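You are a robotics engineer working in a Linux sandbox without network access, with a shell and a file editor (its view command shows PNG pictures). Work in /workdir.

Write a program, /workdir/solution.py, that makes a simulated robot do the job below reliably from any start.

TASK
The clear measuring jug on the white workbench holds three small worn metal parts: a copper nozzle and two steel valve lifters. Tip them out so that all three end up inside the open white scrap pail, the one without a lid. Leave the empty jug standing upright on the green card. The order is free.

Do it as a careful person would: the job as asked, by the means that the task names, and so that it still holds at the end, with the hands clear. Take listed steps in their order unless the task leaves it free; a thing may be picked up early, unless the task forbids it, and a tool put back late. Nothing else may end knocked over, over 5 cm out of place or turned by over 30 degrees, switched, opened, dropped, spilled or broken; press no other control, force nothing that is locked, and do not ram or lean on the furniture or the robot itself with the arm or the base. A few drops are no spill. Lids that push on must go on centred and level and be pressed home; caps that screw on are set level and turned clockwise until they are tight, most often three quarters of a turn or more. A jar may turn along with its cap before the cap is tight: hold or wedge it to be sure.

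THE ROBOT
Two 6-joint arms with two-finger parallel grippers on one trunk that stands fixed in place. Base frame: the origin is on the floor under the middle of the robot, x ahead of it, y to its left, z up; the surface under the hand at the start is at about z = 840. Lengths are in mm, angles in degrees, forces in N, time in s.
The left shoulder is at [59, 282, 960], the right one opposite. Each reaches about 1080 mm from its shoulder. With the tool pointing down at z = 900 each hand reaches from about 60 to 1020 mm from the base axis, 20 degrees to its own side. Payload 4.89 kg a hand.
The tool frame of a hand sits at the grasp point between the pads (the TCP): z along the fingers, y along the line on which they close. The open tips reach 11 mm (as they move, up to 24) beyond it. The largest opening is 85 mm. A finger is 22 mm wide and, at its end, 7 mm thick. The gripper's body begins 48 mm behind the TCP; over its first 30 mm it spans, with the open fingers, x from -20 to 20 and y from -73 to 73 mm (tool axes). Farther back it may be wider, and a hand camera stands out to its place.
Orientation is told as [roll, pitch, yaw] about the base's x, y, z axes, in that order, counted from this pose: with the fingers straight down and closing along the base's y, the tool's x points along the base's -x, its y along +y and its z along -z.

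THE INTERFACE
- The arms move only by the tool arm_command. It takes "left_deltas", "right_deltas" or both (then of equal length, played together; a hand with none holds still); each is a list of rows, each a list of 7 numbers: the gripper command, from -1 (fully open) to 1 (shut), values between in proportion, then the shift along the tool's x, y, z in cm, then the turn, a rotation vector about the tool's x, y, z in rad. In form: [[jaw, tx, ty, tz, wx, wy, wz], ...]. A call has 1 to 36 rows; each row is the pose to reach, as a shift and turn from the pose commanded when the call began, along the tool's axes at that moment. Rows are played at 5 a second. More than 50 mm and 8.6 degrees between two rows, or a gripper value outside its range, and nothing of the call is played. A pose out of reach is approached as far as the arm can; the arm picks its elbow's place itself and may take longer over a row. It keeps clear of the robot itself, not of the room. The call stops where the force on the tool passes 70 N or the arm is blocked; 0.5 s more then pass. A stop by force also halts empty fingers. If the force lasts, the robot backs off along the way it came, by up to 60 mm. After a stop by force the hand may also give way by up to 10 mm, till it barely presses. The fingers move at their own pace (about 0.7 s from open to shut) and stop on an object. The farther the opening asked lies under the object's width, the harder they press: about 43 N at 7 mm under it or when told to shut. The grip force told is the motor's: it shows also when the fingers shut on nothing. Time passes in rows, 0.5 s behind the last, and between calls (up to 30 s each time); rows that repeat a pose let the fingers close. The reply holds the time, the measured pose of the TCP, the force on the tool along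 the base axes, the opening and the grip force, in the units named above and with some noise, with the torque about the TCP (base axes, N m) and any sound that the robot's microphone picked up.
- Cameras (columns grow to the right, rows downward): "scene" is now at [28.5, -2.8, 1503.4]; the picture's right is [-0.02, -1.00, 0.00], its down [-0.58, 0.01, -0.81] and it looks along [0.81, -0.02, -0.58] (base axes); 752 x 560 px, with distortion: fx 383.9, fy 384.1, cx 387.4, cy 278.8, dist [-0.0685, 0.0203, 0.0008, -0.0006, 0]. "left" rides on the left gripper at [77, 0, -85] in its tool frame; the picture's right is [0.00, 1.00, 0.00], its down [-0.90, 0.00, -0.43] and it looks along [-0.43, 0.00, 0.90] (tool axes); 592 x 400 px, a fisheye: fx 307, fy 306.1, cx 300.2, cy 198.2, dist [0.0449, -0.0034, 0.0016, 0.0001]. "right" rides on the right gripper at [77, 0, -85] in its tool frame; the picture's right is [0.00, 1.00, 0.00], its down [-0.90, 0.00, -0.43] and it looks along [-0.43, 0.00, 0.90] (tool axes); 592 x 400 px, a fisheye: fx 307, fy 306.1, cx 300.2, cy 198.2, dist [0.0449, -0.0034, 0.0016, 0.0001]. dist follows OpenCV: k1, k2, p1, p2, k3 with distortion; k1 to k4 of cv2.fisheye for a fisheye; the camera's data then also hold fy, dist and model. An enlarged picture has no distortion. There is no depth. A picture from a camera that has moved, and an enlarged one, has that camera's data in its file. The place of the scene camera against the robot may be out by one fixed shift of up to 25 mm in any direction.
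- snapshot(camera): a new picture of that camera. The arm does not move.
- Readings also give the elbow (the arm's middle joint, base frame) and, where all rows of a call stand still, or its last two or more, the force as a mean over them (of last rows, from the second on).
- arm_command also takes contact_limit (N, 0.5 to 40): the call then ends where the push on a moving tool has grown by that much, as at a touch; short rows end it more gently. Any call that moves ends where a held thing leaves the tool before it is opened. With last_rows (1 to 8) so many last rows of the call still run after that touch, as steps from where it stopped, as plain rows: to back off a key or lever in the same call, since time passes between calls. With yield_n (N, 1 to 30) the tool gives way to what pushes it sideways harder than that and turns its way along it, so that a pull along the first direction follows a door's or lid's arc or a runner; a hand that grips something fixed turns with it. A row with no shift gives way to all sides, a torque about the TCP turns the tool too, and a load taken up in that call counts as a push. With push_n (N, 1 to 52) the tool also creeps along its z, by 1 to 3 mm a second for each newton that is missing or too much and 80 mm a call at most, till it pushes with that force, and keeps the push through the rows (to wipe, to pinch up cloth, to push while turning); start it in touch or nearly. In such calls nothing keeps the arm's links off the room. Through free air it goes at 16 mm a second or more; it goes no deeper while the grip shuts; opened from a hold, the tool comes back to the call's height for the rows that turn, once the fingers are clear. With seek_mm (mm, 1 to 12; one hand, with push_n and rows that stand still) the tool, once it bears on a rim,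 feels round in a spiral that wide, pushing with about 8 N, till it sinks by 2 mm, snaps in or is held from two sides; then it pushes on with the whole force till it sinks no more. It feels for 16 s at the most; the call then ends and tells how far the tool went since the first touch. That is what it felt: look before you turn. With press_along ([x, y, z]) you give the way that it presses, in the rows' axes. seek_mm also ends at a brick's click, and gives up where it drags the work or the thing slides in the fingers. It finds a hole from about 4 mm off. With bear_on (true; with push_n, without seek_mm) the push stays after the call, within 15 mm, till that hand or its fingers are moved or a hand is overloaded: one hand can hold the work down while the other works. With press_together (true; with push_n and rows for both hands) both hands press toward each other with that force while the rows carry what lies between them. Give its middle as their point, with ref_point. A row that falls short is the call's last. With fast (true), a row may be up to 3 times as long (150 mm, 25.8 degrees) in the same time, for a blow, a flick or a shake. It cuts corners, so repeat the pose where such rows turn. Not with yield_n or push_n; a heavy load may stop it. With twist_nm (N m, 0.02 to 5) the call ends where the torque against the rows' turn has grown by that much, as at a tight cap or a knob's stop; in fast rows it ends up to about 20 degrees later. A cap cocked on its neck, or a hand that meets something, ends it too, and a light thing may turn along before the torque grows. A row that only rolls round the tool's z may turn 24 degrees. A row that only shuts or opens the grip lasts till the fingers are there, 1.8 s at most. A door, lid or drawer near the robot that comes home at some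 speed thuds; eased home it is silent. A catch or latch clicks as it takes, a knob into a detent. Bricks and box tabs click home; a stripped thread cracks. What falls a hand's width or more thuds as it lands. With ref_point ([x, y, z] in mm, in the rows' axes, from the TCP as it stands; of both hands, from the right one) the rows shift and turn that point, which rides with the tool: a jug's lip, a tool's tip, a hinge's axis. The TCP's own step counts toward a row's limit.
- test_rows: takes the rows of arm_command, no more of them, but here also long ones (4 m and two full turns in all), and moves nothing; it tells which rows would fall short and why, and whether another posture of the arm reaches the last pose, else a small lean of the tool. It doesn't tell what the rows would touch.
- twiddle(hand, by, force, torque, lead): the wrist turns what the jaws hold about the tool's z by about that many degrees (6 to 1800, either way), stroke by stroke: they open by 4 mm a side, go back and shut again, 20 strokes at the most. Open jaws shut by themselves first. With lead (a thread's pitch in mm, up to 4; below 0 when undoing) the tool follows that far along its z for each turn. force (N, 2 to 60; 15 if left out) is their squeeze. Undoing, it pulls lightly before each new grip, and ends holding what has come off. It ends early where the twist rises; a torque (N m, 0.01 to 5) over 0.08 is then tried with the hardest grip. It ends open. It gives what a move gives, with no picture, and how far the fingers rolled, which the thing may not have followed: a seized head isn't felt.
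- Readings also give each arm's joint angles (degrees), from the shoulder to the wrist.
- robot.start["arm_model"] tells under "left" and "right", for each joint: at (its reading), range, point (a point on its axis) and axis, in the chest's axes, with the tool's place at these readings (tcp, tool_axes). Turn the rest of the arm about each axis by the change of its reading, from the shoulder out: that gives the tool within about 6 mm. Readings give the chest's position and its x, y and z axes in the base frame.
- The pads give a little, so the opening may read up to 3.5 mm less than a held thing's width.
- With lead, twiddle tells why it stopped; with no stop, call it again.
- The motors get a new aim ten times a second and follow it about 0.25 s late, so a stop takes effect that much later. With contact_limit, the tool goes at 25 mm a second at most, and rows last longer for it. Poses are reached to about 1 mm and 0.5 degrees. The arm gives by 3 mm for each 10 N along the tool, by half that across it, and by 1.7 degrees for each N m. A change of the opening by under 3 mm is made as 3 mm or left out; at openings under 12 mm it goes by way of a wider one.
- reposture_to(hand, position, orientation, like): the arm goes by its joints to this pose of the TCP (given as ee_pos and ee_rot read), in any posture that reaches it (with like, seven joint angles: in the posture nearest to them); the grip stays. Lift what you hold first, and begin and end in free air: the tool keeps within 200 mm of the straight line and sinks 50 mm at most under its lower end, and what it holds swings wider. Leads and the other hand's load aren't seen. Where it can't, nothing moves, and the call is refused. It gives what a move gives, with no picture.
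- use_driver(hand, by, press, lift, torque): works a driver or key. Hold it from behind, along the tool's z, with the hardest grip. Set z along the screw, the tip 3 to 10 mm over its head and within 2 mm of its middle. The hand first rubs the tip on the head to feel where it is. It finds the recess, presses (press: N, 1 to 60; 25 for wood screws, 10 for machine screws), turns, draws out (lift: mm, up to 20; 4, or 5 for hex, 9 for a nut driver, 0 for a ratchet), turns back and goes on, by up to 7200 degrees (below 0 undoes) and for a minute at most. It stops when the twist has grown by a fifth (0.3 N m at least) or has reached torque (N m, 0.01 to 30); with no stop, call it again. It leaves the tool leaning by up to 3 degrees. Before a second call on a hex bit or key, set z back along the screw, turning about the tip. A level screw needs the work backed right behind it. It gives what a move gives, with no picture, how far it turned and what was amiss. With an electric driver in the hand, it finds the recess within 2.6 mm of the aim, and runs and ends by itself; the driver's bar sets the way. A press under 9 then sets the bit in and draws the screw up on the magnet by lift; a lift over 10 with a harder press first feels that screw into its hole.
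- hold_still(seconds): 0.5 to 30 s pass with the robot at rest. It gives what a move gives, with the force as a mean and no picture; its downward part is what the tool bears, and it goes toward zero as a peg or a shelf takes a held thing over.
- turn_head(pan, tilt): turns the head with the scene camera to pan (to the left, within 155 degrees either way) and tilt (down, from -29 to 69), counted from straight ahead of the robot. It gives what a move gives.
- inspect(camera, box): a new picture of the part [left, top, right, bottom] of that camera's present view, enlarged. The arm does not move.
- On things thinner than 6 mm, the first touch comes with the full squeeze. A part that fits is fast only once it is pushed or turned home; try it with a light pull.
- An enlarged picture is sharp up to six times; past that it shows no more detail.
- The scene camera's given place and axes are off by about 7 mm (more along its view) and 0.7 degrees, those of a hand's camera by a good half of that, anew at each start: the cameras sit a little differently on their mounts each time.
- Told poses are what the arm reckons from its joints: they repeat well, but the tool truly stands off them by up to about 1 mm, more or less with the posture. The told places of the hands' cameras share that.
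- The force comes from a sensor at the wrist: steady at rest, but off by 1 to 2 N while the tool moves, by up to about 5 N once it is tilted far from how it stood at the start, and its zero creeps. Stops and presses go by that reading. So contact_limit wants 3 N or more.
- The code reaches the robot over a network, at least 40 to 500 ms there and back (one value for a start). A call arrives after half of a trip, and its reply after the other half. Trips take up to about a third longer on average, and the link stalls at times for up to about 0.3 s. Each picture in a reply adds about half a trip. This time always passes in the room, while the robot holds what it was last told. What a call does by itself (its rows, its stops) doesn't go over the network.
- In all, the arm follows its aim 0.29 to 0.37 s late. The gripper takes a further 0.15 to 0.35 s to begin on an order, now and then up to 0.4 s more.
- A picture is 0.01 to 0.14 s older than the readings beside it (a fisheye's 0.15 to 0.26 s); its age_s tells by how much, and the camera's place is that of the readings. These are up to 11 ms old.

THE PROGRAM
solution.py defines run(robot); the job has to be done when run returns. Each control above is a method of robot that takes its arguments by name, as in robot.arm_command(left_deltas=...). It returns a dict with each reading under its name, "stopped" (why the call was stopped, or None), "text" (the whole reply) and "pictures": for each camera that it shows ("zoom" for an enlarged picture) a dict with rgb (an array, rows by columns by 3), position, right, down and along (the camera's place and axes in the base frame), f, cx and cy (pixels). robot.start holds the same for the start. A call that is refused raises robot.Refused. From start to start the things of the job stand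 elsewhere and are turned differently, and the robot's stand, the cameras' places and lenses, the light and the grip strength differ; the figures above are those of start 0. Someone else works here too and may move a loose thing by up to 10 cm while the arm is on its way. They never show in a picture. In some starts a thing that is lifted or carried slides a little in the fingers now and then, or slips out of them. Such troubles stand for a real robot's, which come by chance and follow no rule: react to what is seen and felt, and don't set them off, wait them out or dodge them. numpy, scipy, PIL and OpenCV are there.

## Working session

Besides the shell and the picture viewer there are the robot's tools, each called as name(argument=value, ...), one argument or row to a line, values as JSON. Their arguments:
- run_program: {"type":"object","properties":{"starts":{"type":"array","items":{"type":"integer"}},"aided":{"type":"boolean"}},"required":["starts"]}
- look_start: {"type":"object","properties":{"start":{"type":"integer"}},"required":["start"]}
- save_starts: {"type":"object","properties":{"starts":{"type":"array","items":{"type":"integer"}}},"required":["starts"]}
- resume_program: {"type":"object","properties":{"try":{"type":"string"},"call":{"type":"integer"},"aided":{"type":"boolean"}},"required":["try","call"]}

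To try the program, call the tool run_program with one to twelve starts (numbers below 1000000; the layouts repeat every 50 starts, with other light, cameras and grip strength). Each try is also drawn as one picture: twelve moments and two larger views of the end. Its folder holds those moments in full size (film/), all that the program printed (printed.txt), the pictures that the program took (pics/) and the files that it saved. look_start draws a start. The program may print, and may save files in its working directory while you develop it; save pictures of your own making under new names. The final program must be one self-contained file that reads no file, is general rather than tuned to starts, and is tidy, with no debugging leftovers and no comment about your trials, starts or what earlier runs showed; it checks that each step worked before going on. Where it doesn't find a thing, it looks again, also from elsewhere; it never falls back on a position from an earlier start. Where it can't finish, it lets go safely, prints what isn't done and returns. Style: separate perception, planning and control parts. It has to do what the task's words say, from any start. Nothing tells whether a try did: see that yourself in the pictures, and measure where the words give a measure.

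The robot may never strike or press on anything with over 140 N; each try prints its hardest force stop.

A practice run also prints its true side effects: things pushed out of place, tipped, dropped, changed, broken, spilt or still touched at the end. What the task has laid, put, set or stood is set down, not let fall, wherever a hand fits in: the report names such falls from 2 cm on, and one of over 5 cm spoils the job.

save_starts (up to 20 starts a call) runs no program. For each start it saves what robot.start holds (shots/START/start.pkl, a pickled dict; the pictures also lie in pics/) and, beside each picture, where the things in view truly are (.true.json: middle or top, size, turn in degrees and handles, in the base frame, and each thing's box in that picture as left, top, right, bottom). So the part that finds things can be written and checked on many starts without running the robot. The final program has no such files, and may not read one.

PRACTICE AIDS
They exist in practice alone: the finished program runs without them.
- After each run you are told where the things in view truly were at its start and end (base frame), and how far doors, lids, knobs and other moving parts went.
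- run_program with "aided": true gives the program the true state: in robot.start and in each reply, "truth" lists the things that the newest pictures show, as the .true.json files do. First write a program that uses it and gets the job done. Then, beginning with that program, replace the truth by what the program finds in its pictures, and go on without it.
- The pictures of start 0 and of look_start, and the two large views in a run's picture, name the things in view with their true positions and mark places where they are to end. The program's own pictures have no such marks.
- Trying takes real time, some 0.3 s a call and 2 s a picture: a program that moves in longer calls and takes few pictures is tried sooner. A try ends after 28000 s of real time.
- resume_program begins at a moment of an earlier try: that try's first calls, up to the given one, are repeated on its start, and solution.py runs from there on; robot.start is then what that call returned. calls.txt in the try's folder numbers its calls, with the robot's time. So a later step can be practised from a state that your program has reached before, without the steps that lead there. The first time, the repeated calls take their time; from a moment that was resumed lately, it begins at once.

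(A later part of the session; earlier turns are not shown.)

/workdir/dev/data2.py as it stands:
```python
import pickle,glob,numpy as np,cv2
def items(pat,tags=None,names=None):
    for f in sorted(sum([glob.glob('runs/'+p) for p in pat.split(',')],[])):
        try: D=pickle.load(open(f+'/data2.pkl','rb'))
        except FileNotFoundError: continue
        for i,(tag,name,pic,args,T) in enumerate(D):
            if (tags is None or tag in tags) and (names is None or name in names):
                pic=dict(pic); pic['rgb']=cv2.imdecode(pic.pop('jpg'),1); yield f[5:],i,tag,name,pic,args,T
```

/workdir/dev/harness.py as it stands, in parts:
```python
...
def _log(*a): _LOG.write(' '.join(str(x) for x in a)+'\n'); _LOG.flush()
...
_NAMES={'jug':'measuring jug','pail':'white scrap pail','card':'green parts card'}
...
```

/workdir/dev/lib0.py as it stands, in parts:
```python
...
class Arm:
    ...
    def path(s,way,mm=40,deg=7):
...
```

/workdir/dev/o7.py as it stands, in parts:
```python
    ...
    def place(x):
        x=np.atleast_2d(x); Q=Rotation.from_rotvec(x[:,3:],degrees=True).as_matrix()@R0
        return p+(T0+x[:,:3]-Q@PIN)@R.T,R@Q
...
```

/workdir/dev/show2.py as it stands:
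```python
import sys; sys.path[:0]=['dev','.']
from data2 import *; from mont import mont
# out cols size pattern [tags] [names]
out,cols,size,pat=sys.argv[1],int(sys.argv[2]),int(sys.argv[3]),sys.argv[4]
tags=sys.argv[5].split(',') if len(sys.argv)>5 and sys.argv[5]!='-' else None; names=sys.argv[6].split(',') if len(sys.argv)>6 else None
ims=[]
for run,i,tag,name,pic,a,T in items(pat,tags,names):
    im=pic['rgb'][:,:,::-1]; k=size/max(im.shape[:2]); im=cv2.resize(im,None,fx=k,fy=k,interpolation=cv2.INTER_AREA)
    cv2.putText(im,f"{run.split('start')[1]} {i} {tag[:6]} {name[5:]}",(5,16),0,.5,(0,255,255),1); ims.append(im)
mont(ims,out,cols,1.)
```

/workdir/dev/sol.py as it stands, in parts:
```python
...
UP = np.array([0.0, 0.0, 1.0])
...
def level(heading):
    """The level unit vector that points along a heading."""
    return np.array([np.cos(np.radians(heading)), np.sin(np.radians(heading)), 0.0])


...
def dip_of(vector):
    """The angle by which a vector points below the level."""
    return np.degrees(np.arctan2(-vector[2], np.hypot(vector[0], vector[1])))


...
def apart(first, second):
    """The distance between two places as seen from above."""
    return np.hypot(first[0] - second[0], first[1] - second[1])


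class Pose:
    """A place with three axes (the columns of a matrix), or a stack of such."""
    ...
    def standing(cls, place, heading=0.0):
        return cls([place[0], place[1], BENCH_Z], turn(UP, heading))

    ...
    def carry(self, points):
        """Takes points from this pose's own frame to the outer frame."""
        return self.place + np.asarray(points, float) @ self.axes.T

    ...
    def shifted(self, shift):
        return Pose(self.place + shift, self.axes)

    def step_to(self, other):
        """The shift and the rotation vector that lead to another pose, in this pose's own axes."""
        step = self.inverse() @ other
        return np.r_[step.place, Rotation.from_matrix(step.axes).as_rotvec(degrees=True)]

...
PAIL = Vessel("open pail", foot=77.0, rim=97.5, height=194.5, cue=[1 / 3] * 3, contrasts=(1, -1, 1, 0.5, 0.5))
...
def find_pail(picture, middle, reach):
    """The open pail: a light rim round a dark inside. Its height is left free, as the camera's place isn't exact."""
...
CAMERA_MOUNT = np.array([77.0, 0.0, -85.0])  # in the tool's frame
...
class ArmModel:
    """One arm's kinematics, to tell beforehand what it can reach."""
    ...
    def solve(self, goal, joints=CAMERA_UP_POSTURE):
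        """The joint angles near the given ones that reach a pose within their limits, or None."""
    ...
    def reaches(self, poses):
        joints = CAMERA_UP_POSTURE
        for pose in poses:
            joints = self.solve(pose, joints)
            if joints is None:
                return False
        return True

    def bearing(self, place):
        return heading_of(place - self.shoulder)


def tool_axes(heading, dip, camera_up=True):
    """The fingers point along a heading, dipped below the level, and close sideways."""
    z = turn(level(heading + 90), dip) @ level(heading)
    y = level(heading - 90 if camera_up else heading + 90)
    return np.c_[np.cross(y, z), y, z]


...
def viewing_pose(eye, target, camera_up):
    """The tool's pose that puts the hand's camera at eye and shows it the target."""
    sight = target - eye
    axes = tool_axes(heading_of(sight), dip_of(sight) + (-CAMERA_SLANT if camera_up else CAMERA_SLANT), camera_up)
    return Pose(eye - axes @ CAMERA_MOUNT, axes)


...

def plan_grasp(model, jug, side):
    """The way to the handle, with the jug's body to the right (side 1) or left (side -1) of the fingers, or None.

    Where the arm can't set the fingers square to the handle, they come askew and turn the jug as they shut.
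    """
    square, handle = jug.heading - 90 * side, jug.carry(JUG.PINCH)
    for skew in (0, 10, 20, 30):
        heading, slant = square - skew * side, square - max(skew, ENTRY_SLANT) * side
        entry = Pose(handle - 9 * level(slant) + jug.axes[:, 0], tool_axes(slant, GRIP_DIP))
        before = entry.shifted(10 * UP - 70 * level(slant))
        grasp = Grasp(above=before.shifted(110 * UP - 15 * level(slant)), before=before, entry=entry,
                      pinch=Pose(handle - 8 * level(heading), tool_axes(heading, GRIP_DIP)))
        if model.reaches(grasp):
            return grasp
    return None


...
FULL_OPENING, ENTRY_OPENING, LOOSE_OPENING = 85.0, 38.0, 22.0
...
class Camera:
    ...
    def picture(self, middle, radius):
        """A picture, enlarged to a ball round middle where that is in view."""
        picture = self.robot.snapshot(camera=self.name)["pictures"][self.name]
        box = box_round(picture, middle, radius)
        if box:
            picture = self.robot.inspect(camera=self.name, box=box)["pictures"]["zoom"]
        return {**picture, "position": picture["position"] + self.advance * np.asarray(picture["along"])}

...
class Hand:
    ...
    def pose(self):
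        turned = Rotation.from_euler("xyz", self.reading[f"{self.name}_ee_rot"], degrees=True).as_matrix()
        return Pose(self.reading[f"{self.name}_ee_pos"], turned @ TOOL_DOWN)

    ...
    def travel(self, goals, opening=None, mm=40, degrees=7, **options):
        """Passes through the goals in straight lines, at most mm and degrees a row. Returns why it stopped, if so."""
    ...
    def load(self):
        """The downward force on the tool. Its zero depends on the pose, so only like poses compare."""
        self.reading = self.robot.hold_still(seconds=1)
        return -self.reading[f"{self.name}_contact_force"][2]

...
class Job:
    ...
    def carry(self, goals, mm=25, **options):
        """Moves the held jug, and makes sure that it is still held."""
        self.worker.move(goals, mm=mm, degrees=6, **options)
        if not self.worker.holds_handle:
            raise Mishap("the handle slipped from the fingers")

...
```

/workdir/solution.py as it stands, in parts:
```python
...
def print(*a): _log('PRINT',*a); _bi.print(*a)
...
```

View /workdir/runs/025_start3402/film.png

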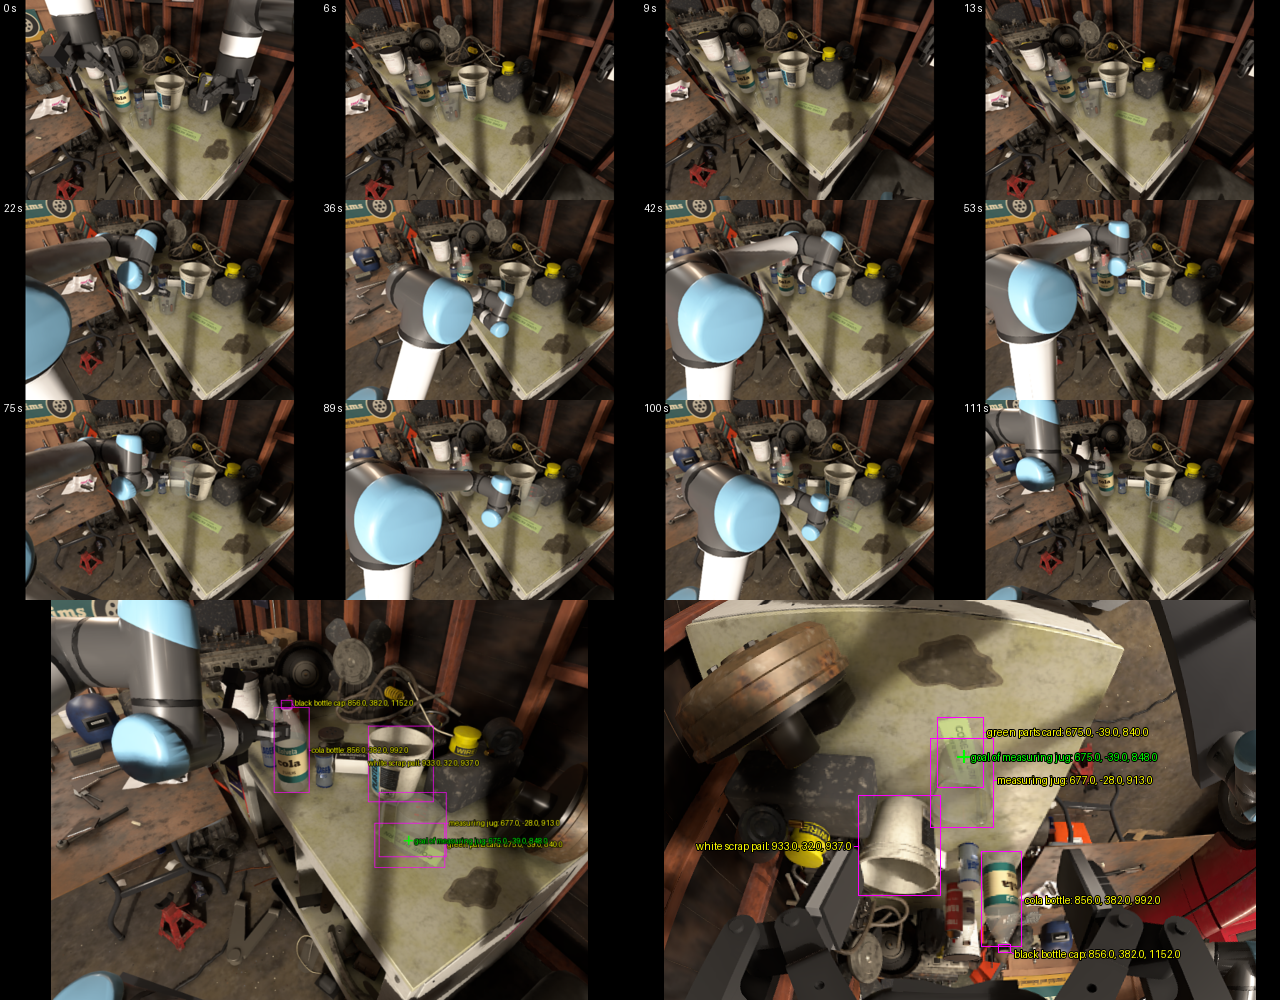

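```bash
cd /workdir; grep -l "_extra" dev/*.py; grep -h "find_held" runs/025_*/log.txt | awk '{printf "%s ",$2}'; echo; grep -h "heard" runs/025_*/log.txt | cut -c1-80; cat dev/x5.py dev/x6.py | head -60; python3 dev/show2.py v/held.png 4 380 '025_start1200,025_start2301,025_start3402,025_start4503' - find_held_jug
```

```text
dev/harness.py
dev/x1.py
0.33 0.35 0.37 0.46 0.33 0.41 0.32 0.44 0.31 0.39 0.32 0.46 0.32 0.48 0.33 0.46 0.30 0.33 0.39 0.38 0.33 0.35 0.34 0.47 
  .. arm_command t 63.1  ['heard: thud, thud, thud']
  .. arm_command t 79.8  ['heard: thud, thud, thud']
  .. arm_command t 67.4  ['heard: thud, thud']
  .. arm_command t 80.1  ['heard: thud']
  .. arm_command t 64.0  ['heard: thud, thud, thud, thud']
  .. arm_command t 66.2  ['heard: thud, thud']
  .. arm_command t 66.4  ['heard: thud, thud, thud, thud']
  .. arm_command t 80.0  ['heard: thud, thud']
  .. arm_command t 65.8  ['heard: thud, thud']
  .. arm_command t 63.6  ['heard: thud']
  .. arm_command t 76.3  ['heard: thud, thud, thud']
  .. arm_command t 83.9  ['heard: thud, thud, thud, thud']

np.set_printoptions(precision=0,suppress=True,linewidth=200)
def run(robot):
    L=open('log.txt','w')
    w=Hand(robot,'left'); w.opening=0; w.camera_up=True
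    r=robot.snapshot(camera='scene'); T={t['name']:t for t in r['truth']}
    pail=Pose.standing(T['white scrap pail']['centre']); jug=Pose.standing([0,0],135)
    hold=plan_grasp(jug,1).pinch.inverse()@jug.stepped(np.array([0,0,0,0,-2.5,0]),JUG.PINCH)
    h=w.model.bearing(pail.place)+5; B=np.array([level(h-90),level(h),UP])
    tool=lambda t,s=0: tipped_jug(pail,1,h,LEAN,t).stepped(np.array([0,0,s,0,0,0.]))@hold.inverse()
    w.travel([tool(t) for t in (80,84,88,91,93,95,97,98,99)]); print(list(w.reading),w.pose.step_to(tool(99)),file=L)
    def look():
        r=robot.snapshot(camera='left'); P=[B@(np.array(t['centre'])-pail.place) for t in r['truth'] if t['name'][:3] in('tor','val')]
        q=[B@(np.array(t['centre'])-pail.place) for t in r['truth'] if 'scrap' in t['name']]
        return r,np.array(P),q
    prev=None
    for t in np.arange(100,112,.5):
        w.travel([tool(t)]); still=0
        for k in range(80):
            r,P,q=look()
            moving=prev is None or (P.shape!=prev.shape or abs(P-prev).max()>1.2)
            if moving: prev=P; still=0; print(t,w.reading['time'],k,P.ravel(),q[0][:2] if q else '',file=L,flush=True)
            else: still+=1
            if still>5: break
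        if len(P)==0 or P[:,2].max()<100: break
    r=robot.snapshot(camera='scene'); print([t['centre'] for t in r['truth'] if 'scrap' in t['name']],pail.place,file=L,flush=True)

np.set_printoptions(precision=0,suppress=True,linewidth=200)
def run(robot):
    L=open('log.txt','w')
    w=Hand(robot,'left'); w.opening=0; w.camera_up=True
    r=robot.snapshot(camera='scene'); T={t['name']:t for t in r['truth']}
    pail=Pose.standing(T['white scrap pail']['centre']); jug=Pose.standing([0,0],135)
    hold=plan_grasp(jug,1).pinch.inverse()@jug.stepped(np.array([0,0,0,0,-2.5,0]),JUG.PINCH)
    h=w.model.bearing(pail.place)+5; B=np.array([level(h-90),level(h),UP])
    tool=lambda t,s=0: tipped_jug(pail,1,h,LEAN,t).stepped(np.array([0,0,s,0,0,0.]))@hold.inverse()
    w.travel([tool(t) for t in (80,84,88,91,93,95,T0)])
    def look():
        r=robot.snapshot(camera='left'); P=[B@(np.array(t['centre'])-pail.place) for t in r['truth'] if t['name'][:3] in('tor','val')]
        q=[B@(np.array(t['centre'])-pail.place) for t in r['truth'] if 'scrap' in t['name']]
        return r,np.array(P),q
    prev=None
    for n in range(N):
        w.travel([tool(T0,A*(-1)**k) for k in range(4)]+[tool(T0)],mm=50); print('shake',look()[1].ravel(),file=L,flush=True)
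    for t in np.arange(T0+1,112,.5):
        w.travel([tool(t)]); still=0
        for k in range(80):
            r,P,q=look()
            moving=prev is None or (P.shape!=prev.shape or abs(P-prev).max()>1.2)
            if moving: prev=P; still=0; print(t,w.reading['time'],k,P.ravel(),q[0][:2] if q else '',file=L,flush=True)
            else: still+=1
            if still>3 or (len(P) and P[:,2].max()<40): break
        if len(P)==0 or P[:,2].max()<100: break
    r=robot.snapshot(camera='scene'); print([t['centre'] for t in r['truth'] if 'scrap' in t['name']],pail.place,file=L,flush=True)
```

```bash
cd /workdir && tail -3 runs/025_start3402/calls.txt && cat > dev/x9.py <<'E'

def run(robot):
    import pickle
    r=robot.snapshot(camera='scene'); T={t['name']:t for t in r['truth']}
    w=Hand(robot,'left'); w.camera_up=True
    pail=Pose.standing(T['white scrap pail']['centre'])
    eye=pail.place+(PAIL.height+230)*UP-100*level(w.model.bearing(pail.place))
    goal=viewing_pose(eye,pail.place+60*UP,True); print(w.model.solve(goal),goal.place)
    print(w.travel([goal]))
    p=w.camera.picture(pail.place+60*UP,150)
    r=robot.snapshot(camera='left'); print([(t['name'],t['centre']) for t in r['truth']])
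E
cat dev/sol.py dev/x9.py > solution.py
```

```text
76 107.7 s snapshot
77 107.8 s inspect
78 111.3 s arm_command
```

resume_program(
  try="runs/025_start3402",
  call=78,
  aided=true,
)

```text
start 3402: the program ran to its end; ended at 114 s after 5 calls; force stops 0; side effects: none; picture: runs/026_start3402/film.png
truly, at the start (base frame, mm): torch nozzle middle [714.0, 170.0, 870.0], turned -45.0 degrees; white scrap pail middle [940.0, 64.0, 937.0], turned -117.0 degrees; valve lifter middle [701.0, 218.0, 869.0], turned -45.0 degrees; valve lifter middle [744.0, 204.0, 869.0], turned -45.0 degrees; measuring jug middle [711.0, 209.0, 912.0], turned 135.0 degrees; green parts card middle [675.0, -39.0, 840.0], turned 64.0 degrees
truly, at the end (base frame, mm): torch nozzle middle [965.0, 61.0, 852.0], turned -70.0 degrees; white scrap pail middle [940.0, 63.0, 937.0], turned -117.0 degrees; valve lifter middle [905.0, 45.0, 853.0], turned 18.0 degrees; valve lifter middle [940.0, 7.0, 868.0], turned 21.0 degrees; measuring jug middle [677.0, -28.0, 913.0], turned 79.0 degrees; green parts card middle [675.0, -39.0, 840.0], turned 64.0 degrees; black bottle cap middle [856.0, 382.0, 1152.0], turned -82.0 degrees; cola bottle middle [856.0, 382.0, 992.0], turned -82.0 degrees; dented drink can middle [903.0, 280.0, 907.0], turned -82.0 degrees; white bearing box middle [1016.0, 199.0, 870.0], turned -82.0 degrees; yellow wire reel middle [1002.0, -179.0, 1026.0], turned -82.0 degrees
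truly, parts that move: first aid cabinet door turns from 0 (shut) to 105 (open) degrees: 0 at the start, 0 to 0 on the way, 0 at the end; engine fan turns from 0 (shut) to 360 (open) degrees: -0 at the start, -0 to -0 on the way, -0 at the end
None [ 824.79081271   91.14154466 1151.32679498]
None
[('torch nozzle', [965.0, 61.0, 852.0]), ('white scrap pail', [940.0, 63.0, 937.0]), ('valve lifter', [905.0, 45.0, 853.0]), ('valve lifter', [940.0, 7.0, 868.0]), ('measuring jug', [677.0, -28.0, 913.0]), ('green parts card', [675.0, -39.0, 840.0]), ('black bottle cap', [856.0, 382.0, 1152.0]), ('cola bottle', [856.0, 382.0, 992.0]), ('dented drink can', [903.0, 280.0, 907.0]), ('white bearing box', [1016.0, 199.0, 870.0]), ('yellow wire reel', [1002.0, -179.0, 1026.0])]
```

```bash
cd /workdir && ls runs/026_start3402/pics | tail; python3 - <<'E'
import cv2,glob,numpy as np
z=cv2.imread(sorted(glob.glob('runs/026_start3402/pics/*zoom*.png'))[-1]); l=cv2.imread(sorted(glob.glob('runs/026_start3402/pics/*left*.png'))[-1])
print(z.shape,l.shape); z=cv2.resize(z,None,fx=400/z.shape[0],fy=400/z.shape[0]); cv2.imwrite('v/p.png',np.hstack([l,z]))
E
```

```text
095_scene.json
095_scene.png
097_left.json
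097_left.png
098_zoom.json
098_zoom.png
099_left.json
099_left.png
(592, 592, 3) (400, 592, 3)
```

View /workdir/v/p.png

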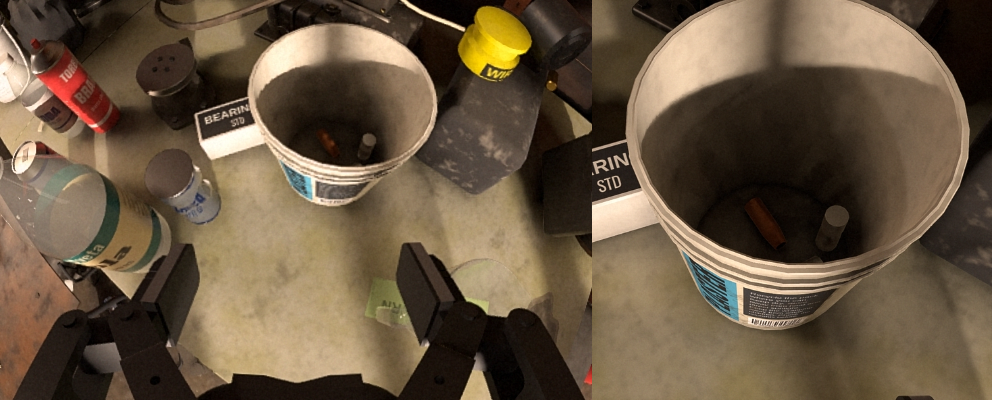

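View /workdir/v/held.png

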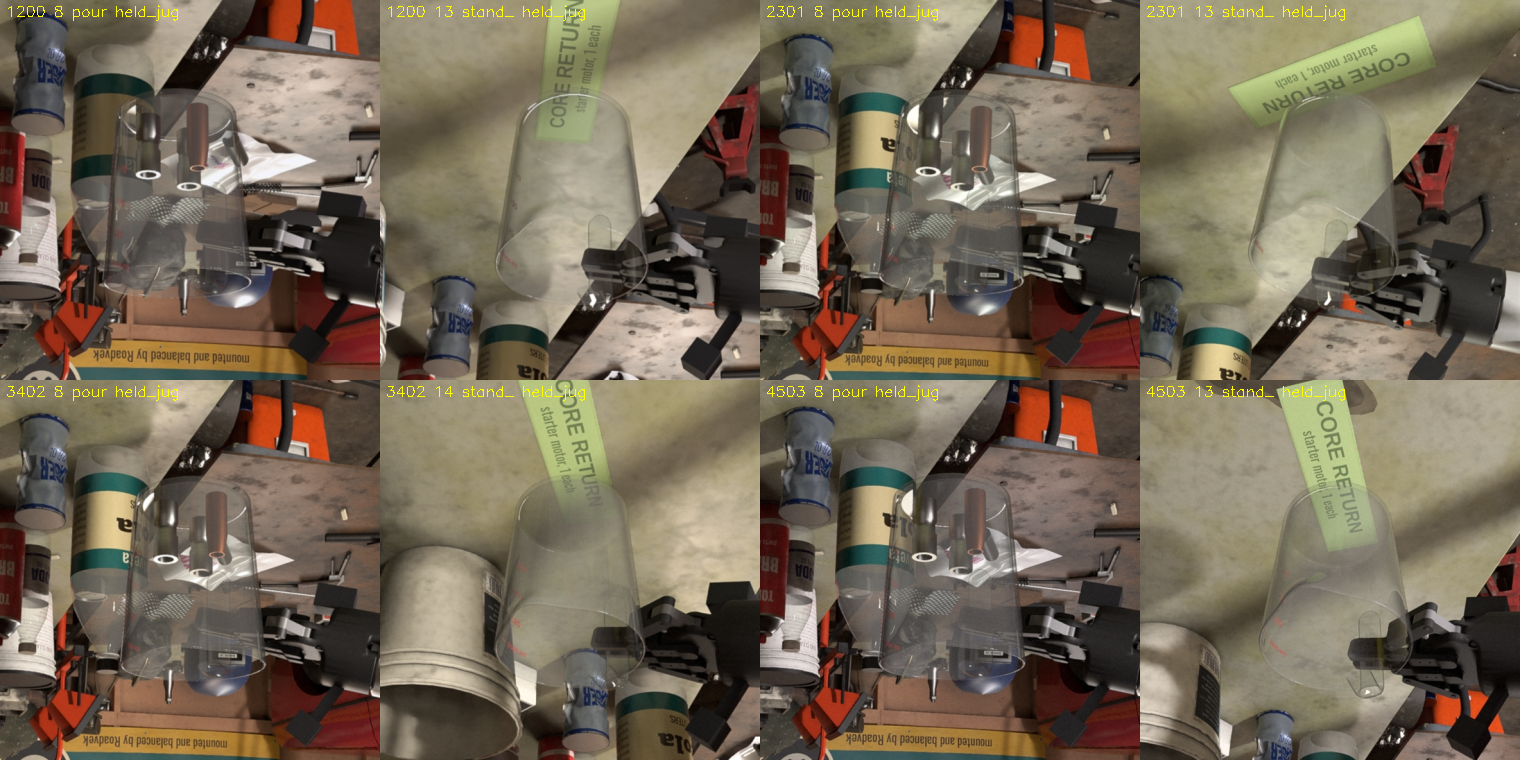

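```bash
cd /workdir && python3 -c "
import json; print(json.load(open('runs/026_start3402/pics/097_left.json')))"; cat > dev/h10.py <<'E'
import sys,pickle; sys.path[:0]=['dev']
from sol import *
st=pickle.load(open('shots/0/start.pkl','rb')); m=ArmModel(st,'left')
np.set_printoptions(precision=0,suppress=True,linewidth=200)
for p in((940,64),(975,28),(1011,64)):
  pail=Pose.standing(p); b=m.bearing(pail.place)
  for h in(180,230):
    row=[]
    for dip in(20,30,40,50,58):
        for short in range(0,300,10):
            eye=pail.place+(PAIL.height+h)*UP-short*level(b); ax=tool_axes(b,dip)
            g=Pose(eye-ax@CAMERA_MOUNT,ax)
            if m.solve(g) is not None: break
        row.append('dip%d: short %d off %.0f tcp z+%.0f'%(dip,short,dip_of(pail.place-eye)-dip-25.5,g.place[2]-1034))
    print(p,h,' | '.join(row))
E
python3 dev/h10.py
```

```text
{'position': [743.7, 144.8, 1290.7], 'right': [-0.1726, -0.9849, -0.0146], 'down': [-0.9394, 0.169, -0.2982], 'along': [0.2962, -0.0378, -0.9543], 'f': 307.0, 'cx': 300.2, 'cy': 198.2, 'fy': 306.1, 'dist': [0.0449, -0.0034, 0.0016, 0.0001], 'model': 'fisheye', 'age_s': 0.234}
(940, 64) 180 dip20: short 60 off 35 tcp z+79 | dip30: short 80 off 22 tcp z+71 | dip40: short 120 off 7 tcp z+67 | dip50: short 180 off -11 tcp z+66 | dip58: short 290 off -31 tcp z+68
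(940, 64) 230 dip20: short 80 off 34 tcp z+129 | dip30: short 110 off 20 tcp z+121 | dip40: short 150 off 5 tcp z+117 | dip50: short 250 off -16 tcp z+116 | dip58: short 290 off -28 tcp z+118
(975, 28) 180 dip20: short 110 off 28 tcp z+79 | dip30: short 130 off 15 tcp z+71 | dip40: short 160 off 1 tcp z+67 | dip50: short 230 off -17 tcp z+66 | dip58: short 290 off -31 tcp z+68
(975, 28) 230 dip20: short 130 off 27 tcp z+129 | dip30: short 160 off 14 tcp z+121 | dip40: short 200 off -1 tcp z+117 | dip50: short 290 off -20 tcp z+116 | dip58: short 290 off -28 tcp z+118
(1011, 64) 180 dip20: short 130 off 25 tcp z+79 | dip30: short 150 off 13 tcp z+71 | dip40: short 180 off -1 tcp z+67 | dip50: short 250 off -19 tcp z+66 | dip58: short 290 off -31 tcp z+68
(1011, 64) 230 dip20: short 150 off 25 tcp z+129 | dip30: short 180 off 12 tcp z+121 | dip40: short 220 off -3 tcp z+117 | dip50: short 290 off -20 tcp z+116 | dip58: short 290 off -28 tcp z+118
```

```bash
cd /workdir && python3 - <<'E'
s=open('dev/sol.py').read()
def rep(a,b):
    global s
    assert s.count(a)==1,(s.count(a),a); s=s.replace(a,b)
rep('''def plan_grasp(model, jug, side):''','''def plan_peek(model, pail):
    """Looks into the pail from as nearly overhead as the arm reaches, with the fingers well over its rim."""
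    heading = model.bearing(pail.place)
    axes = tool_axes(heading, 35)
    overhead = Pose(pail.carry([0, 0, PAIL.height + 200]) - axes @ CAMERA_MOUNT, axes)
    poses = [overhead.shifted(-short * level(heading)) for short in range(100, 300, 10)]
    return next((pose for pose in poses if model.reaches([pose])), poses[-1])


def plan_grasp(model, jug, side):''')
open('dev/sol.py','w').write(s)
E
cat > dev/x10.py <<'E'

def _peek(s,tag):
    _ST['tag']=tag; g=plan_peek(s.worker.model,s.pail); s.worker.travel([g],opening=FULL_OPENING); _log('PEEK',tag,apart(g.place,s.pail.place),s.worker.pose.step_to(g))
    p=s.worker.camera.picture(s.pail.carry([0,0,PAIL.height/2]),170); find_pail(p,s.pail.place,50)
    _log('   parts',[(np.array(t['centre'])-_T[_NAMES['pail']]['centre']).round().tolist() for t in _ST['last'].get('truth',[]) if t['name'][:3] in('tor','val')])
def _setup(robot):
    f=Job.check_result; g=Job.prepare
    def a(s): f(s); _peek(s,'full')
    def b(s): g(s); _peek(s,'empty')
    Job.check_result=a; Job.prepare=b
E
cat dev/sol.py dev/harness.py dev/x10.py > solution.py
```

```text
(no output)
```

run_program(
  starts=[212,213,214,215,216,217,218,219,220,221,222,223],
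  aided=true,
)

```text
start 212: the program ran to its end; ended at 117 s after 81 calls; force stops 0; side effects: none; picture: runs/027_start212/film.png
truly, at the start (base frame, mm): torch nozzle middle [750.0, 134.0, 870.0], turned -45.0 degrees; white scrap pail middle [975.0, 28.0, 937.0], turned -117.0 degrees; valve lifter middle [737.0, 182.0, 869.0], turned -45.0 degrees; valve lifter middle [779.0, 168.0, 869.0], turned -45.0 degrees; measuring jug middle [746.0, 173.0, 912.0], turned 135.0 degrees; green parts card middle [536.0, -17.0, 840.0], turned -141.0 degrees
truly, at the end (base frame, mm): torch nozzle middle [974.0, 21.0, 852.0], turned -162.0 degrees; white scrap pail middle [973.0, 24.0, 937.0], turned -116.0 degrees; valve lifter middle [941.0, 52.0, 853.0], turned -15.0 degrees; valve lifter middle [944.0, -11.0, 853.0], turned 145.0 degrees; measuring jug middle [536.0, -14.0, 913.0], turned 74.0 degrees; green parts card middle [536.0, -17.0, 840.0], turned -141.0 degrees; dented drink can middle [938.0, 244.0, 907.0], turned -82.0 degrees; cola bottle middle [892.0, 347.0, 992.0], turned -82.0 degrees; yellow wire reel middle [1037.0, -214.0, 1026.0], turned -82.0 degrees; white bearing box middle [1051.0, 163.0, 870.0], turned -82.0 degrees; small fuel tank middle [1023.0, -278.0, 975.0], turned -45.0 degrees
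Stopped: the left hand didn't reach its goal (it fell short).
Done: the jug stands empty on the card.

start 213: the program ran to its end; ended at 114 s after 81 calls; force stops 0; side effects: none; picture: runs/027_start213/film.png
truly, at the start (base frame, mm): torch nozzle middle [714.0, 170.0, 870.0], turned -45.0 degrees; white scrap pail middle [940.0, 64.0, 937.0], turned -117.0 degrees; valve lifter middle [701.0, 218.0, 869.0], turned -45.0 degrees; valve lifter middle [744.0, 204.0, 869.0], turned -45.0 degrees; measuring jug middle [711.0, 209.0, 912.0], turned 135.0 degrees; green parts card middle [593.0, 58.0, 840.0], turned -72.0 degrees
truly, at the end (base frame, mm): torch nozzle middle [914.0, 39.0, 852.0], turned 53.0 degrees; white scrap pail middle [941.0, 41.0, 937.0], turned -110.0 degrees; valve lifter middle [955.0, 24.0, 853.0], turned 163.0 degrees; valve lifter middle [980.0, 69.0, 853.0], turned 49.0 degrees; measuring jug middle [590.0, 66.0, 913.0], turned 82.0 degrees; green parts card middle [593.0, 58.0, 840.0], turned -72.0 degrees; yellow wire reel middle [1002.0, -179.0, 1026.0], turned -82.0 degrees; dented drink can middle [903.0, 280.0, 907.0], turned -82.0 degrees; white bearing box middle [1016.0, 199.0, 870.0], turned -82.0 degrees; cola bottle middle [856.0, 382.0, 992.0], turned -82.0 degrees; small fuel tank middle [987.0, -243.0, 975.0], turned -45.0 degrees; intake manifold middle [1174.0, 41.0, 1015.0], turned 45.0 degrees
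truly, parts that move: first aid cabinet door turns from 0 (shut) to 105 (open) degrees: 0 at the start, 0 to 0 on the way, 0 at the end; engine fan turns from 0 (shut) to 360 (open) degrees: -0 at the start, -0 to -0 on the way, -0 at the end
Stopped: the left hand didn't reach its goal (it fell short).
Done: the jug stands empty on the card.

start 214: the program ran to its end; ended at 120 s after 81 calls; force stops 0; side effects: none; picture: runs/027_start214/film.png
truly, at the start (base frame, mm): torch nozzle middle [714.0, 170.0, 870.0], turned -45.0 degrees; white scrap pail middle [940.0, 64.0, 937.0], turned -117.0 degrees; valve lifter middle [701.0, 218.0, 869.0], turned -45.0 degrees; valve lifter middle [744.0, 204.0, 869.0], turned -45.0 degrees; measuring jug middle [711.0, 209.0, 912.0], turned 135.0 degrees; green parts card middle [473.0, 38.0, 840.0], turned 66.0 degrees
truly, at the end (base frame, mm): torch nozzle middle [967.0, 95.0, 852.0], turned 18.0 degrees; white scrap pail middle [935.0, 52.0, 937.0], turned -114.0 degrees; valve lifter middle [909.0, 46.0, 853.0], turned -156.0 degrees; valve lifter middle [969.0, 57.0, 853.0], turned -95.0 degrees; measuring jug middle [480.0, 39.0, 913.0], turned 76.0 degrees; green parts card middle [473.0, 38.0, 840.0], turned 66.0 degrees; yellow wire reel middle [1002.0, -179.0, 1026.0], turned -82.0 degrees; dented drink can middle [903.0, 280.0, 907.0], turned -82.0 degrees; white bearing box middle [1016.0, 199.0, 870.0], turned -82.0 degrees; cola bottle middle [856.0, 382.0, 992.0], turned -82.0 degrees; small fuel tank middle [987.0, -243.0, 975.0], turned -45.0 degrees; intake manifold middle [1174.0, 41.0, 1015.0], turned 45.0 degrees
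truly, parts that move: first aid cabinet door turns from 0 (shut) to 105 (open) degrees: 0 at the start, 0 to 0 on the way, 0 at the end
Stopped: the left hand didn't reach its goal (it fell short).
Done: the jug stands empty on the card.

start 215: the program ran to its end; ended at 116 s after 81 calls; force stops 0; side effects: none; picture: runs/027_start215/film.png
truly, at the start (base frame, mm): torch nozzle middle [749.0, 135.0, 870.0], turned -45.0 degrees; white scrap pail middle [975.0, 29.0, 937.0], turned -117.0 degrees; valve lifter middle [737.0, 183.0, 869.0], turned -45.0 degrees; valve lifter middle [779.0, 169.0, 869.0], turned -45.0 degrees; measuring jug middle [746.0, 173.0, 912.0], turned 135.0 degrees; green parts card middle [655.0, -117.0, 840.0], turned 125.0 degrees
truly, at the end (base frame, mm): torch nozzle middle [959.0, 49.0, 852.0], turned 54.0 degrees; white scrap pail middle [973.0, 28.0, 937.0], turned -113.0 degrees; valve lifter middle [963.0, 22.0, 853.0], turned -124.0 degrees; valve lifter middle [1013.0, 40.0, 853.0], turned -103.0 degrees; measuring jug middle [660.0, -105.0, 913.0], turned 73.0 degrees; green parts card middle [655.0, -117.0, 840.0], turned 125.0 degrees; dented drink can middle [938.0, 245.0, 907.0], turned -82.0 degrees; cola bottle middle [891.0, 347.0, 992.0], turned -82.0 degrees; white bearing box middle [1051.0, 164.0, 870.0], turned -82.0 degrees; yellow wire reel middle [1037.0, -214.0, 1026.0], turned -82.0 degrees; small fuel tank middle [1023.0, -278.0, 975.0], turned -45.0 degrees
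truly, parts that move: engine fan turns from 0 (shut) to 360 (open) degrees: -0 at the start, -0 to -0 on the way, -0 at the end
Stopped: the left hand didn't reach its goal (it fell short).
Done: the jug stands empty on the card.

start 216: the program ran to its end; ended at 132 s after 81 calls; force stops 0; side effects: none; picture: runs/027_start216/film.png
truly, at the start (base frame, mm): torch nozzle middle [714.0, 170.0, 870.0], turned -45.0 degrees; white scrap pail middle [940.0, 64.0, 937.0], turned -117.0 degrees; valve lifter middle [701.0, 218.0, 869.0], turned -45.0 degrees; valve lifter middle [744.0, 204.0, 869.0], turned -45.0 degrees; measuring jug middle [711.0, 208.0, 912.0], turned 135.0 degrees; green parts card middle [580.0, 76.0, 840.0], turned -87.0 degrees
truly, at the end (base frame, mm): torch nozzle middle [891.0, 53.0, 852.0], turned -51.0 degrees; white scrap pail middle [938.0, 53.0, 937.0], turned -117.0 degrees; valve lifter middle [900.0, 32.0, 853.0], turned -55.0 degrees; valve lifter middle [948.0, 13.0, 853.0], turned 51.0 degrees; measuring jug middle [583.0, 93.0, 913.0], turned 85.0 degrees; green parts card middle [580.0, 76.0, 840.0], turned -87.0 degrees; dented drink can middle [903.0, 280.0, 907.0], turned -82.0 degrees; yellow wire reel middle [1002.0, -179.0, 1026.0], turned -82.0 degrees; white bearing box middle [1016.0, 199.0, 870.0], turned -82.0 degrees; cola bottle middle [856.0, 382.0, 992.0], turned -82.0 degrees; small fuel tank middle [987.0, -243.0, 975.0], turned -45.0 degrees; intake manifold middle [1174.0, 41.0, 1015.0], turned 45.0 degrees
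truly, parts that move: first aid cabinet door turns from 0 (shut) to 105 (open) degrees: 0 at the start, 0 to 0 on the way, 0 at the end
Stopped: the left hand didn't reach its goal (it fell short).
Done: the jug stands empty on the card.

start 217: the program ran to its end; ended at 131 s after 81 calls; force stops 0; side effects: none; picture: runs/027_start217/film.png
truly, at the start (base frame, mm): torch nozzle middle [750.0, 205.0, 870.0], turned -45.0 degrees; white scrap pail middle [975.0, 99.0, 937.0], turned -117.0 degrees; valve lifter middle [737.0, 253.0, 869.0], turned -45.0 degrees; valve lifter middle [779.0, 239.0, 869.0], turned -45.0 degrees; measuring jug middle [746.0, 244.0, 912.0], turned 135.0 degrees; green parts card middle [534.0, 40.0, 840.0], turned -159.0 degrees
truly, at the end (base frame, mm): torch nozzle middle [986.0, 123.0, 852.0], turned 135.0 degrees; white scrap pail middle [980.0, 83.0, 937.0], turned -114.0 degrees; valve lifter middle [956.0, 39.0, 853.0], turned -141.0 degrees; valve lifter middle [1009.0, 110.0, 853.0], turned 132.0 degrees; measuring jug middle [539.0, 57.0, 913.0], turned 81.0 degrees; green parts card middle [534.0, 40.0, 840.0], turned -158.0 degrees; dented drink can middle [938.0, 315.0, 907.0], turned -82.0 degrees; yellow wire reel middle [1037.0, -144.0, 1026.0], turned -82.0 degrees; white bearing box middle [1051.0, 234.0, 870.0], turned -82.0 degrees; cola bottle middle [892.0, 417.0, 992.0], turned -82.0 degrees; small fuel tank middle [1023.0, -208.0, 975.0], turned -45.0 degrees
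truly, parts that move: first aid cabinet door turns from 0 (shut) to 105 (open) degrees: 0 at the start, 0 to 0 on the way, 0 at the end; engine fan turns from 0 (shut) to 360 (open) degrees: -0 at the start, -0 to -0 on the way, -0 at the end
Stopped: the left hand didn't reach its goal (it fell short).
Done: the jug stands empty on the card.

start 218: the program ran to its end; ended at 134 s after 81 calls; force stops 0; side effects: none; picture: runs/027_start218/film.png
truly, at the start (base frame, mm): torch nozzle middle [714.0, 170.0, 870.0], turned -45.0 degrees; white scrap pail middle [940.0, 64.0, 937.0], turned -117.0 degrees; valve lifter middle [701.0, 218.0, 869.0], turned -45.0 degrees; valve lifter middle [744.0, 204.0, 869.0], turned -45.0 degrees; measuring jug middle [711.0, 209.0, 912.0], turned 135.0 degrees; green parts card middle [731.0, 12.0, 840.0], turned -53.0 degrees
truly, at the end (base frame, mm): torch nozzle middle [950.0, 19.0, 852.0], turned 74.0 degrees; white scrap pail middle [940.0, 58.0, 937.0], turned -118.0 degrees; valve lifter middle [977.0, 54.0, 853.0], turned -172.0 degrees; valve lifter middle [905.0, 77.0, 853.0], turned 4.0 degrees; measuring jug middle [736.0, 25.0, 913.0], turned 83.0 degrees; green parts card middle [731.0, 12.0, 840.0], turned -53.0 degrees; dented drink can middle [903.0, 280.0, 907.0], turned -82.0 degrees; yellow wire reel middle [1002.0, -179.0, 1026.0], turned -82.0 degrees; white bearing box middle [1016.0, 199.0, 870.0], turned -82.0 degrees; cola bottle middle [856.0, 382.0, 992.0], turned -82.0 degrees; small fuel tank middle [987.0, -243.0, 975.0], turned -45.0 degrees; intake manifold middle [1174.0, 41.0, 1015.0], turned 45.0 degrees; water pump middle [1141.0, 310.0, 885.0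], turned 25.0 degrees
truly, parts that move: first aid cabinet door turns from 0 (shut) to 105 (open) degrees: 0 at the start, 0 to 0 on the way, 0 at the end; engine fan turns from 0 (shut) to 360 (open) degrees: -0 at the start, -0 to -0 on the way, -0 at the end
Stopped: the left hand didn't reach its goal (it fell short).
Done: the jug stands empty on the card.

start 219: the program ran to its end; ended at 113 s after 81 calls; force stops 0; side effects: none; picture: runs/027_start219/film.png
truly, at the start (base frame, mm): torch nozzle middle [714.0, 170.0, 870.0], turned -45.0 degrees; white scrap pail middle [940.0, 64.0, 937.0], turned -117.0 degrees; valve lifter middle [701.0, 218.0, 869.0], turned -45.0 degrees; valve lifter middle [744.0, 204.0, 869.0], turned -45.0 degrees; measuring jug middle [711.0, 208.0, 912.0], turned 135.0 degrees; green parts card middle [570.0, 16.0, 840.0], turned 102.0 degrees
truly, at the end (base frame, mm): torch nozzle middle [874.0, 30.0, 852.0], turned 13.0 degrees; white scrap pail middle [934.0, 42.0, 937.0], turned -116.0 degrees; valve lifter middle [897.0, 62.0, 853.0], turned -136.0 degrees; valve lifter middle [950.0, 20.0, 853.0], turned -17.0 degrees; measuring jug middle [570.0, 14.0, 913.0], turned 79.0 degrees; green parts card middle [570.0, 16.0, 840.0], turned 102.0 degrees; yellow wire reel middle [1002.0, -179.0, 1026.0], turned -82.0 degrees; dented drink can middle [903.0, 280.0, 907.0], turned -82.0 degrees; white bearing box middle [1016.0, 199.0, 870.0], turned -82.0 degrees; cola bottle middle [856.0, 382.0, 992.0], turned -82.0 degrees; small fuel tank middle [987.0, -243.0, 975.0], turned -45.0 degrees; intake manifold middle [1174.0, 41.0, 1015.0], turned 45.0 degrees
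truly, parts that move: first aid cabinet door turns from 0 (shut) to 105 (open) degrees: 0 at the start, 0 to 0 on the way, 0 at the end; engine fan turns from 0 (shut) to 360 (open) degrees: -0 at the start, -0 to -0 on the way, -0 at the end
Stopped: the left hand didn't reach its goal (it fell short).
Done: the jug stands empty on the card.

start 220: the program ran to its end; ended at 148 s after 81 calls; force stops 0; side effects: none; picture: runs/027_start220/film.png
truly, at the start (base frame, mm): torch nozzle middle [750.0, 205.0, 870.0], turned -45.0 degrees; white scrap pail middle [975.0, 99.0, 937.0], turned -117.0 degrees; valve lifter middle [737.0, 253.0, 869.0], turned -45.0 degrees; valve lifter middle [779.0, 239.0, 869.0], turned -45.0 degrees; measuring jug middle [746.0, 244.0, 912.0], turned 135.0 degrees; green parts card middle [685.0, -46.0, 840.0], turned 15.0 degrees
truly, at the end (base frame, mm): torch nozzle middle [958.0, 129.0, 852.0], turned -108.0 degrees; white scrap pail middle [975.0, 84.0, 937.0], turned -116.0 degrees; valve lifter middle [1002.0, 77.0, 853.0], turned -153.0 degrees; valve lifter middle [936.0, 91.0, 853.0], turned 67.0 degrees; measuring jug middle [686.0, -36.0, 913.0], turned 77.0 degrees; green parts card middle [685.0, -46.0, 840.0], turned 15.0 degrees; yellow wire reel middle [1037.0, -144.0, 1026.0], turned -82.0 degrees; dented drink can middle [938.0, 315.0, 907.0], turned -82.0 degrees; white bearing box middle [1051.0, 234.0, 870.0], turned -82.0 degrees; cola bottle middle [892.0, 417.0, 992.0], turned -82.0 degrees; small fuel tank middle [1023.0, -208.0, 975.0], turned -45.0 degrees
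truly, parts that move: first aid cabinet door turns from 0 (shut) to 105 (open) degrees: 0 at the start, 0 to 0 on the way, 0 at the end
Stopped: the left hand didn't reach its goal (it fell short).
Done: the jug stands empty on the card.

start 221: the program ran to its end; ended at 126 s after 81 calls; force stops 0; side effects: none; picture: runs/027_start221/film.png
truly, at the start (base frame, mm): torch nozzle middle [714.0, 170.0, 870.0], turned -45.0 degrees; white scrap pail middle [940.0, 64.0, 937.0], turned -117.0 degrees; valve lifter middle [701.0, 218.0, 869.0], turned -45.0 degrees; valve lifter middle [744.0, 204.0, 869.0], turned -45.0 degrees; measuring jug middle [711.0, 208.0, 912.0], turned 135.0 degrees; green parts card middle [618.0, 20.0, 840.0], turned -153.0 degrees
truly, at the end (base frame, mm): torch nozzle middle [921.0, -12.0, 870.0], turned 139.0 degrees; white scrap pail middle [938.0, 48.0, 937.0], turned -118.0 degrees; valve lifter middle [943.0, 25.0, 853.0], turned -176.0 degrees; valve lifter middle [985.0, 31.0, 853.0], turned -51.0 degrees; measuring jug middle [617.0, 24.0, 913.0], turned 81.0 degrees; green parts card middle [618.0, 20.0, 840.0], turned -153.0 degrees; yellow wire reel middle [1002.0, -179.0, 1026.0], turned -82.0 degrees; dented drink can middle [903.0, 280.0, 907.0], turned -82.0 degrees; white bearing box middle [1016.0, 199.0, 870.0], turned -82.0 degrees; cola bottle middle [856.0, 382.0, 992.0], turned -82.0 degrees; small fuel tank middle [987.0, -243.0, 975.0], turned -45.0 degrees; intake manifold middle [1174.0, 41.0, 1015.0], turned 45.0 degrees
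truly, parts that move: first aid cabinet door turns from 0 (shut) to 105 (open) degrees: 0 at the start, 0 to 0 on the way, 0 at the end
Stopped: the left hand didn't reach its goal (it fell short).
Done: the jug stands empty on the card.

start 222: the program ran to its end; ended at 135 s after 81 calls; force stops 0; side effects: none; picture: runs/027_start222/film.png
truly, at the start (base frame, mm): torch nozzle middle [749.0, 135.0, 870.0], turned -45.0 degrees; white scrap pail middle [975.0, 29.0, 937.0], turned -117.0 degrees; valve lifter middle [737.0, 183.0, 869.0], turned -45.0 degrees; valve lifter middle [779.0, 169.0, 869.0], turned -45.0 degrees; measuring jug middle [746.0, 173.0, 912.0], turned 135.0 degrees; green parts card middle [553.0, 13.0, 840.0], turned -87.0 degrees
truly, at the end (base frame, mm): torch nozzle middle [924.0, 42.0, 852.0], turned -26.0 degrees; white scrap pail middle [974.0, 28.0, 937.0], turned -117.0 degrees; valve lifter middle [940.0, 17.0, 853.0], turned -26.0 degrees; valve lifter middle [1009.0, 35.0, 853.0], turned 128.0 degrees; measuring jug middle [552.0, 23.0, 913.0], turned 78.0 degrees; green parts card middle [553.0, 13.0, 840.0], turned -87.0 degrees; dented drink can middle [938.0, 245.0, 907.0], turned -82.0 degrees; cola bottle middle [891.0, 347.0, 992.0], turned -82.0 degrees; white bearing box middle [1051.0, 164.0, 870.0], turned -82.0 degrees; yellow wire reel middle [1037.0, -214.0, 1026.0], turned -82.0 degrees; small fuel tank middle [1023.0, -278.0, 975.0], turned -45.0 degrees
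truly, parts that move: engine fan turns from 0 (shut) to 360 (open) degrees: -0 at the start, -0 to -0 on the way, -0 at the end
Stopped: the left hand didn't reach its goal (it fell short).
Done: the jug stands empty on the card.

start 223: the program ran to its end; ended at 137 s after 84 calls; force stops 0; side effects: none; picture: runs/027_start223/film.png
truly, at the start (base frame, mm): torch nozzle middle [714.0, 170.0, 870.0], turned -45.0 degrees; white scrap pail middle [940.0, 64.0, 937.0], turned -117.0 degrees; valve lifter middle [701.0, 218.0, 869.0], turned -45.0 degrees; valve lifter middle [744.0, 204.0, 869.0], turned -45.0 degrees; measuring jug middle [711.0, 208.0, 912.0], turned 135.0 degrees; green parts card middle [549.0, -38.0, 840.0], turned -156.0 degrees
truly, at the end (base frame, mm): torch nozzle middle [915.0, 65.0, 852.0], turned 16.0 degrees; white scrap pail middle [943.0, 57.0, 937.0], turned -116.0 degrees; valve lifter middle [962.0, 46.0, 853.0], turned 97.0 degrees; valve lifter middle [965.0, 97.0, 853.0], turned -72.0 degrees; measuring jug middle [550.0, -35.0, 913.0], turned 73.0 degrees; green parts card middle [549.0, -38.0, 840.0], turned -156.0 degrees; yellow wire reel middle [1002.0, -179.0, 1026.0], turned -82.0 degrees; dented drink can middle [903.0, 280.0, 907.0], turned -82.0 degrees; white bearing box middle [1016.0, 199.0, 870.0], turned -82.0 degrees; cola bottle middle [856.0, 382.0, 992.0], turned -82.0 degrees; small fuel tank middle [987.0, -243.0, 975.0], turned -45.0 degrees; intake manifold middle [1174.0, 41.0, 1015.0], turned 45.0 degrees
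truly, parts that move: first aid cabinet door turns from 0 (shut) to 105 (open) degrees: 0 at the start, 0 to 0 on the way, 0 at the end
Stopped: the left hand didn't reach its goal (it fell short).
Done: the jug stands empty on the card.
```

```bash
cd /workdir && tail -9 runs/027_start212/log.txt | cut -c1-330; grep -h -A1 PEEK runs/027_*/log.txt | grep -v "^--" | cut -c1-110 | head -24; python3 dev/show2.py v/peek.png 6 260 '027_*' empty,full find_pail
```

```text
PEEK full 134.53746183446623 [-0.1  0.5 -0.3  0.1  0.3 -0. ]
   find_pail 0.64 [974.3  21.9] err [ 1.3 -2.1] z 4.5 (0.1s)
   parts [[1.0, -3.0, -85.0], [-32.0, 28.0, -84.0], [-29.0, -35.0, -84.0]]
withdraw t 115.4
  .. arm_command t 116.8  ['left hand out of reach, approached as far as the arm can: row 1 (row 1: joint 3 at its end (1 is at the shoulder); short by 9.0 mm and 0.0 degrees)']
  !! withdraw Mishap("the left hand didn't reach its goal (it fell short)")
PRINT Stopped: the left hand didn't reach its goal (it fell short).
PRINT Done: the jug stands empty on the card.
END [('white scr', [973.0, 24.0, 937.0], -116.0, 0), ('measuring', [536.0, -14.0, 913.0], 74.0, 0), ('green par', [536.0, -17.0, 840.0], -141.0, 0)]
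PEEK empty 144.53746183446617 [ 1.3 -0.4 -0.2 -0.   0.2  0.1]
   find_pail 0.66 [968.9  30. ] err [-6.1  2. ] z 18.2 (0.1s)
PEEK full 134.53746183446623 [-0.1  0.5 -0.3  0.1  0.3 -0. ]
   find_pail 0.64 [974.3  21.9] err [ 1.3 -2.1] z 4.5 (0.1s)
PEEK empty 74.53746183446623 [ 0.4  0.9 -0.5  0.1  0.2  0.2]
   find_pail NONE   (0.1s)
PEEK full 94.53746183446623 [-0.1 -0.3 -0.4 -0.  -0.  -0.1]
   find_pail 0.69 [938.8  37.4] err [-2.2 -3.6] z 8.6 (0.1s)
PEEK empty 74.53746183446627 [ 0.1 -0.6  0.2 -0.1  0.   0.1]
   find_pail NONE   (0.1s)
PEEK full 84.53746183446624 [ 2.4  2.  -1.9 -0.3  0.6  0.5]
   find_pail 0.54 [932.7  51.1] err [-2.3 -0.9] z 7.3 (0.2s)
PEEK empty 144.5374618344662 [ 0.1 -0.2  0.7  0.1  0.1  0.1]
   find_pail 0.66 [976.3  27.5] err [ 1.3 -1.5] z 6.0 (0.1s)
PEEK full 124.53746183446633 [ 0.3 -0.8 -0.1 -0.   0.3 -0.2]
   find_pail 0.65 [975.3  27.5] err [ 2.3 -0.5] z 4.5 (0.1s)
PEEK empty 84.53746183446628 [ 1.6  0.8 -1.1 -0.3  0.3 -0. ]
   find_pail NONE   (0.1s)
PEEK full 84.53746183446621 [ 1.1 -0.3 -0.1  0.1  0.5 -0.1]
   find_pail NONE   (0.1s)
PEEK empty 94.53746183446626 [ 1.6  0.3 -0.9 -0.1  0.1 -0.1]
   find_pail 0.69 [977.8 106.2] err [2.8 7.2] z 3.6 (0.1s)
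PEEK full 114.53746183446633 [ 0.7  0.2 -0.3  0.2  0.2 -0. ]
   find_pail 0.71 [981.   88.4] err [1.  5.4] z 4.5 (0.1s)
```

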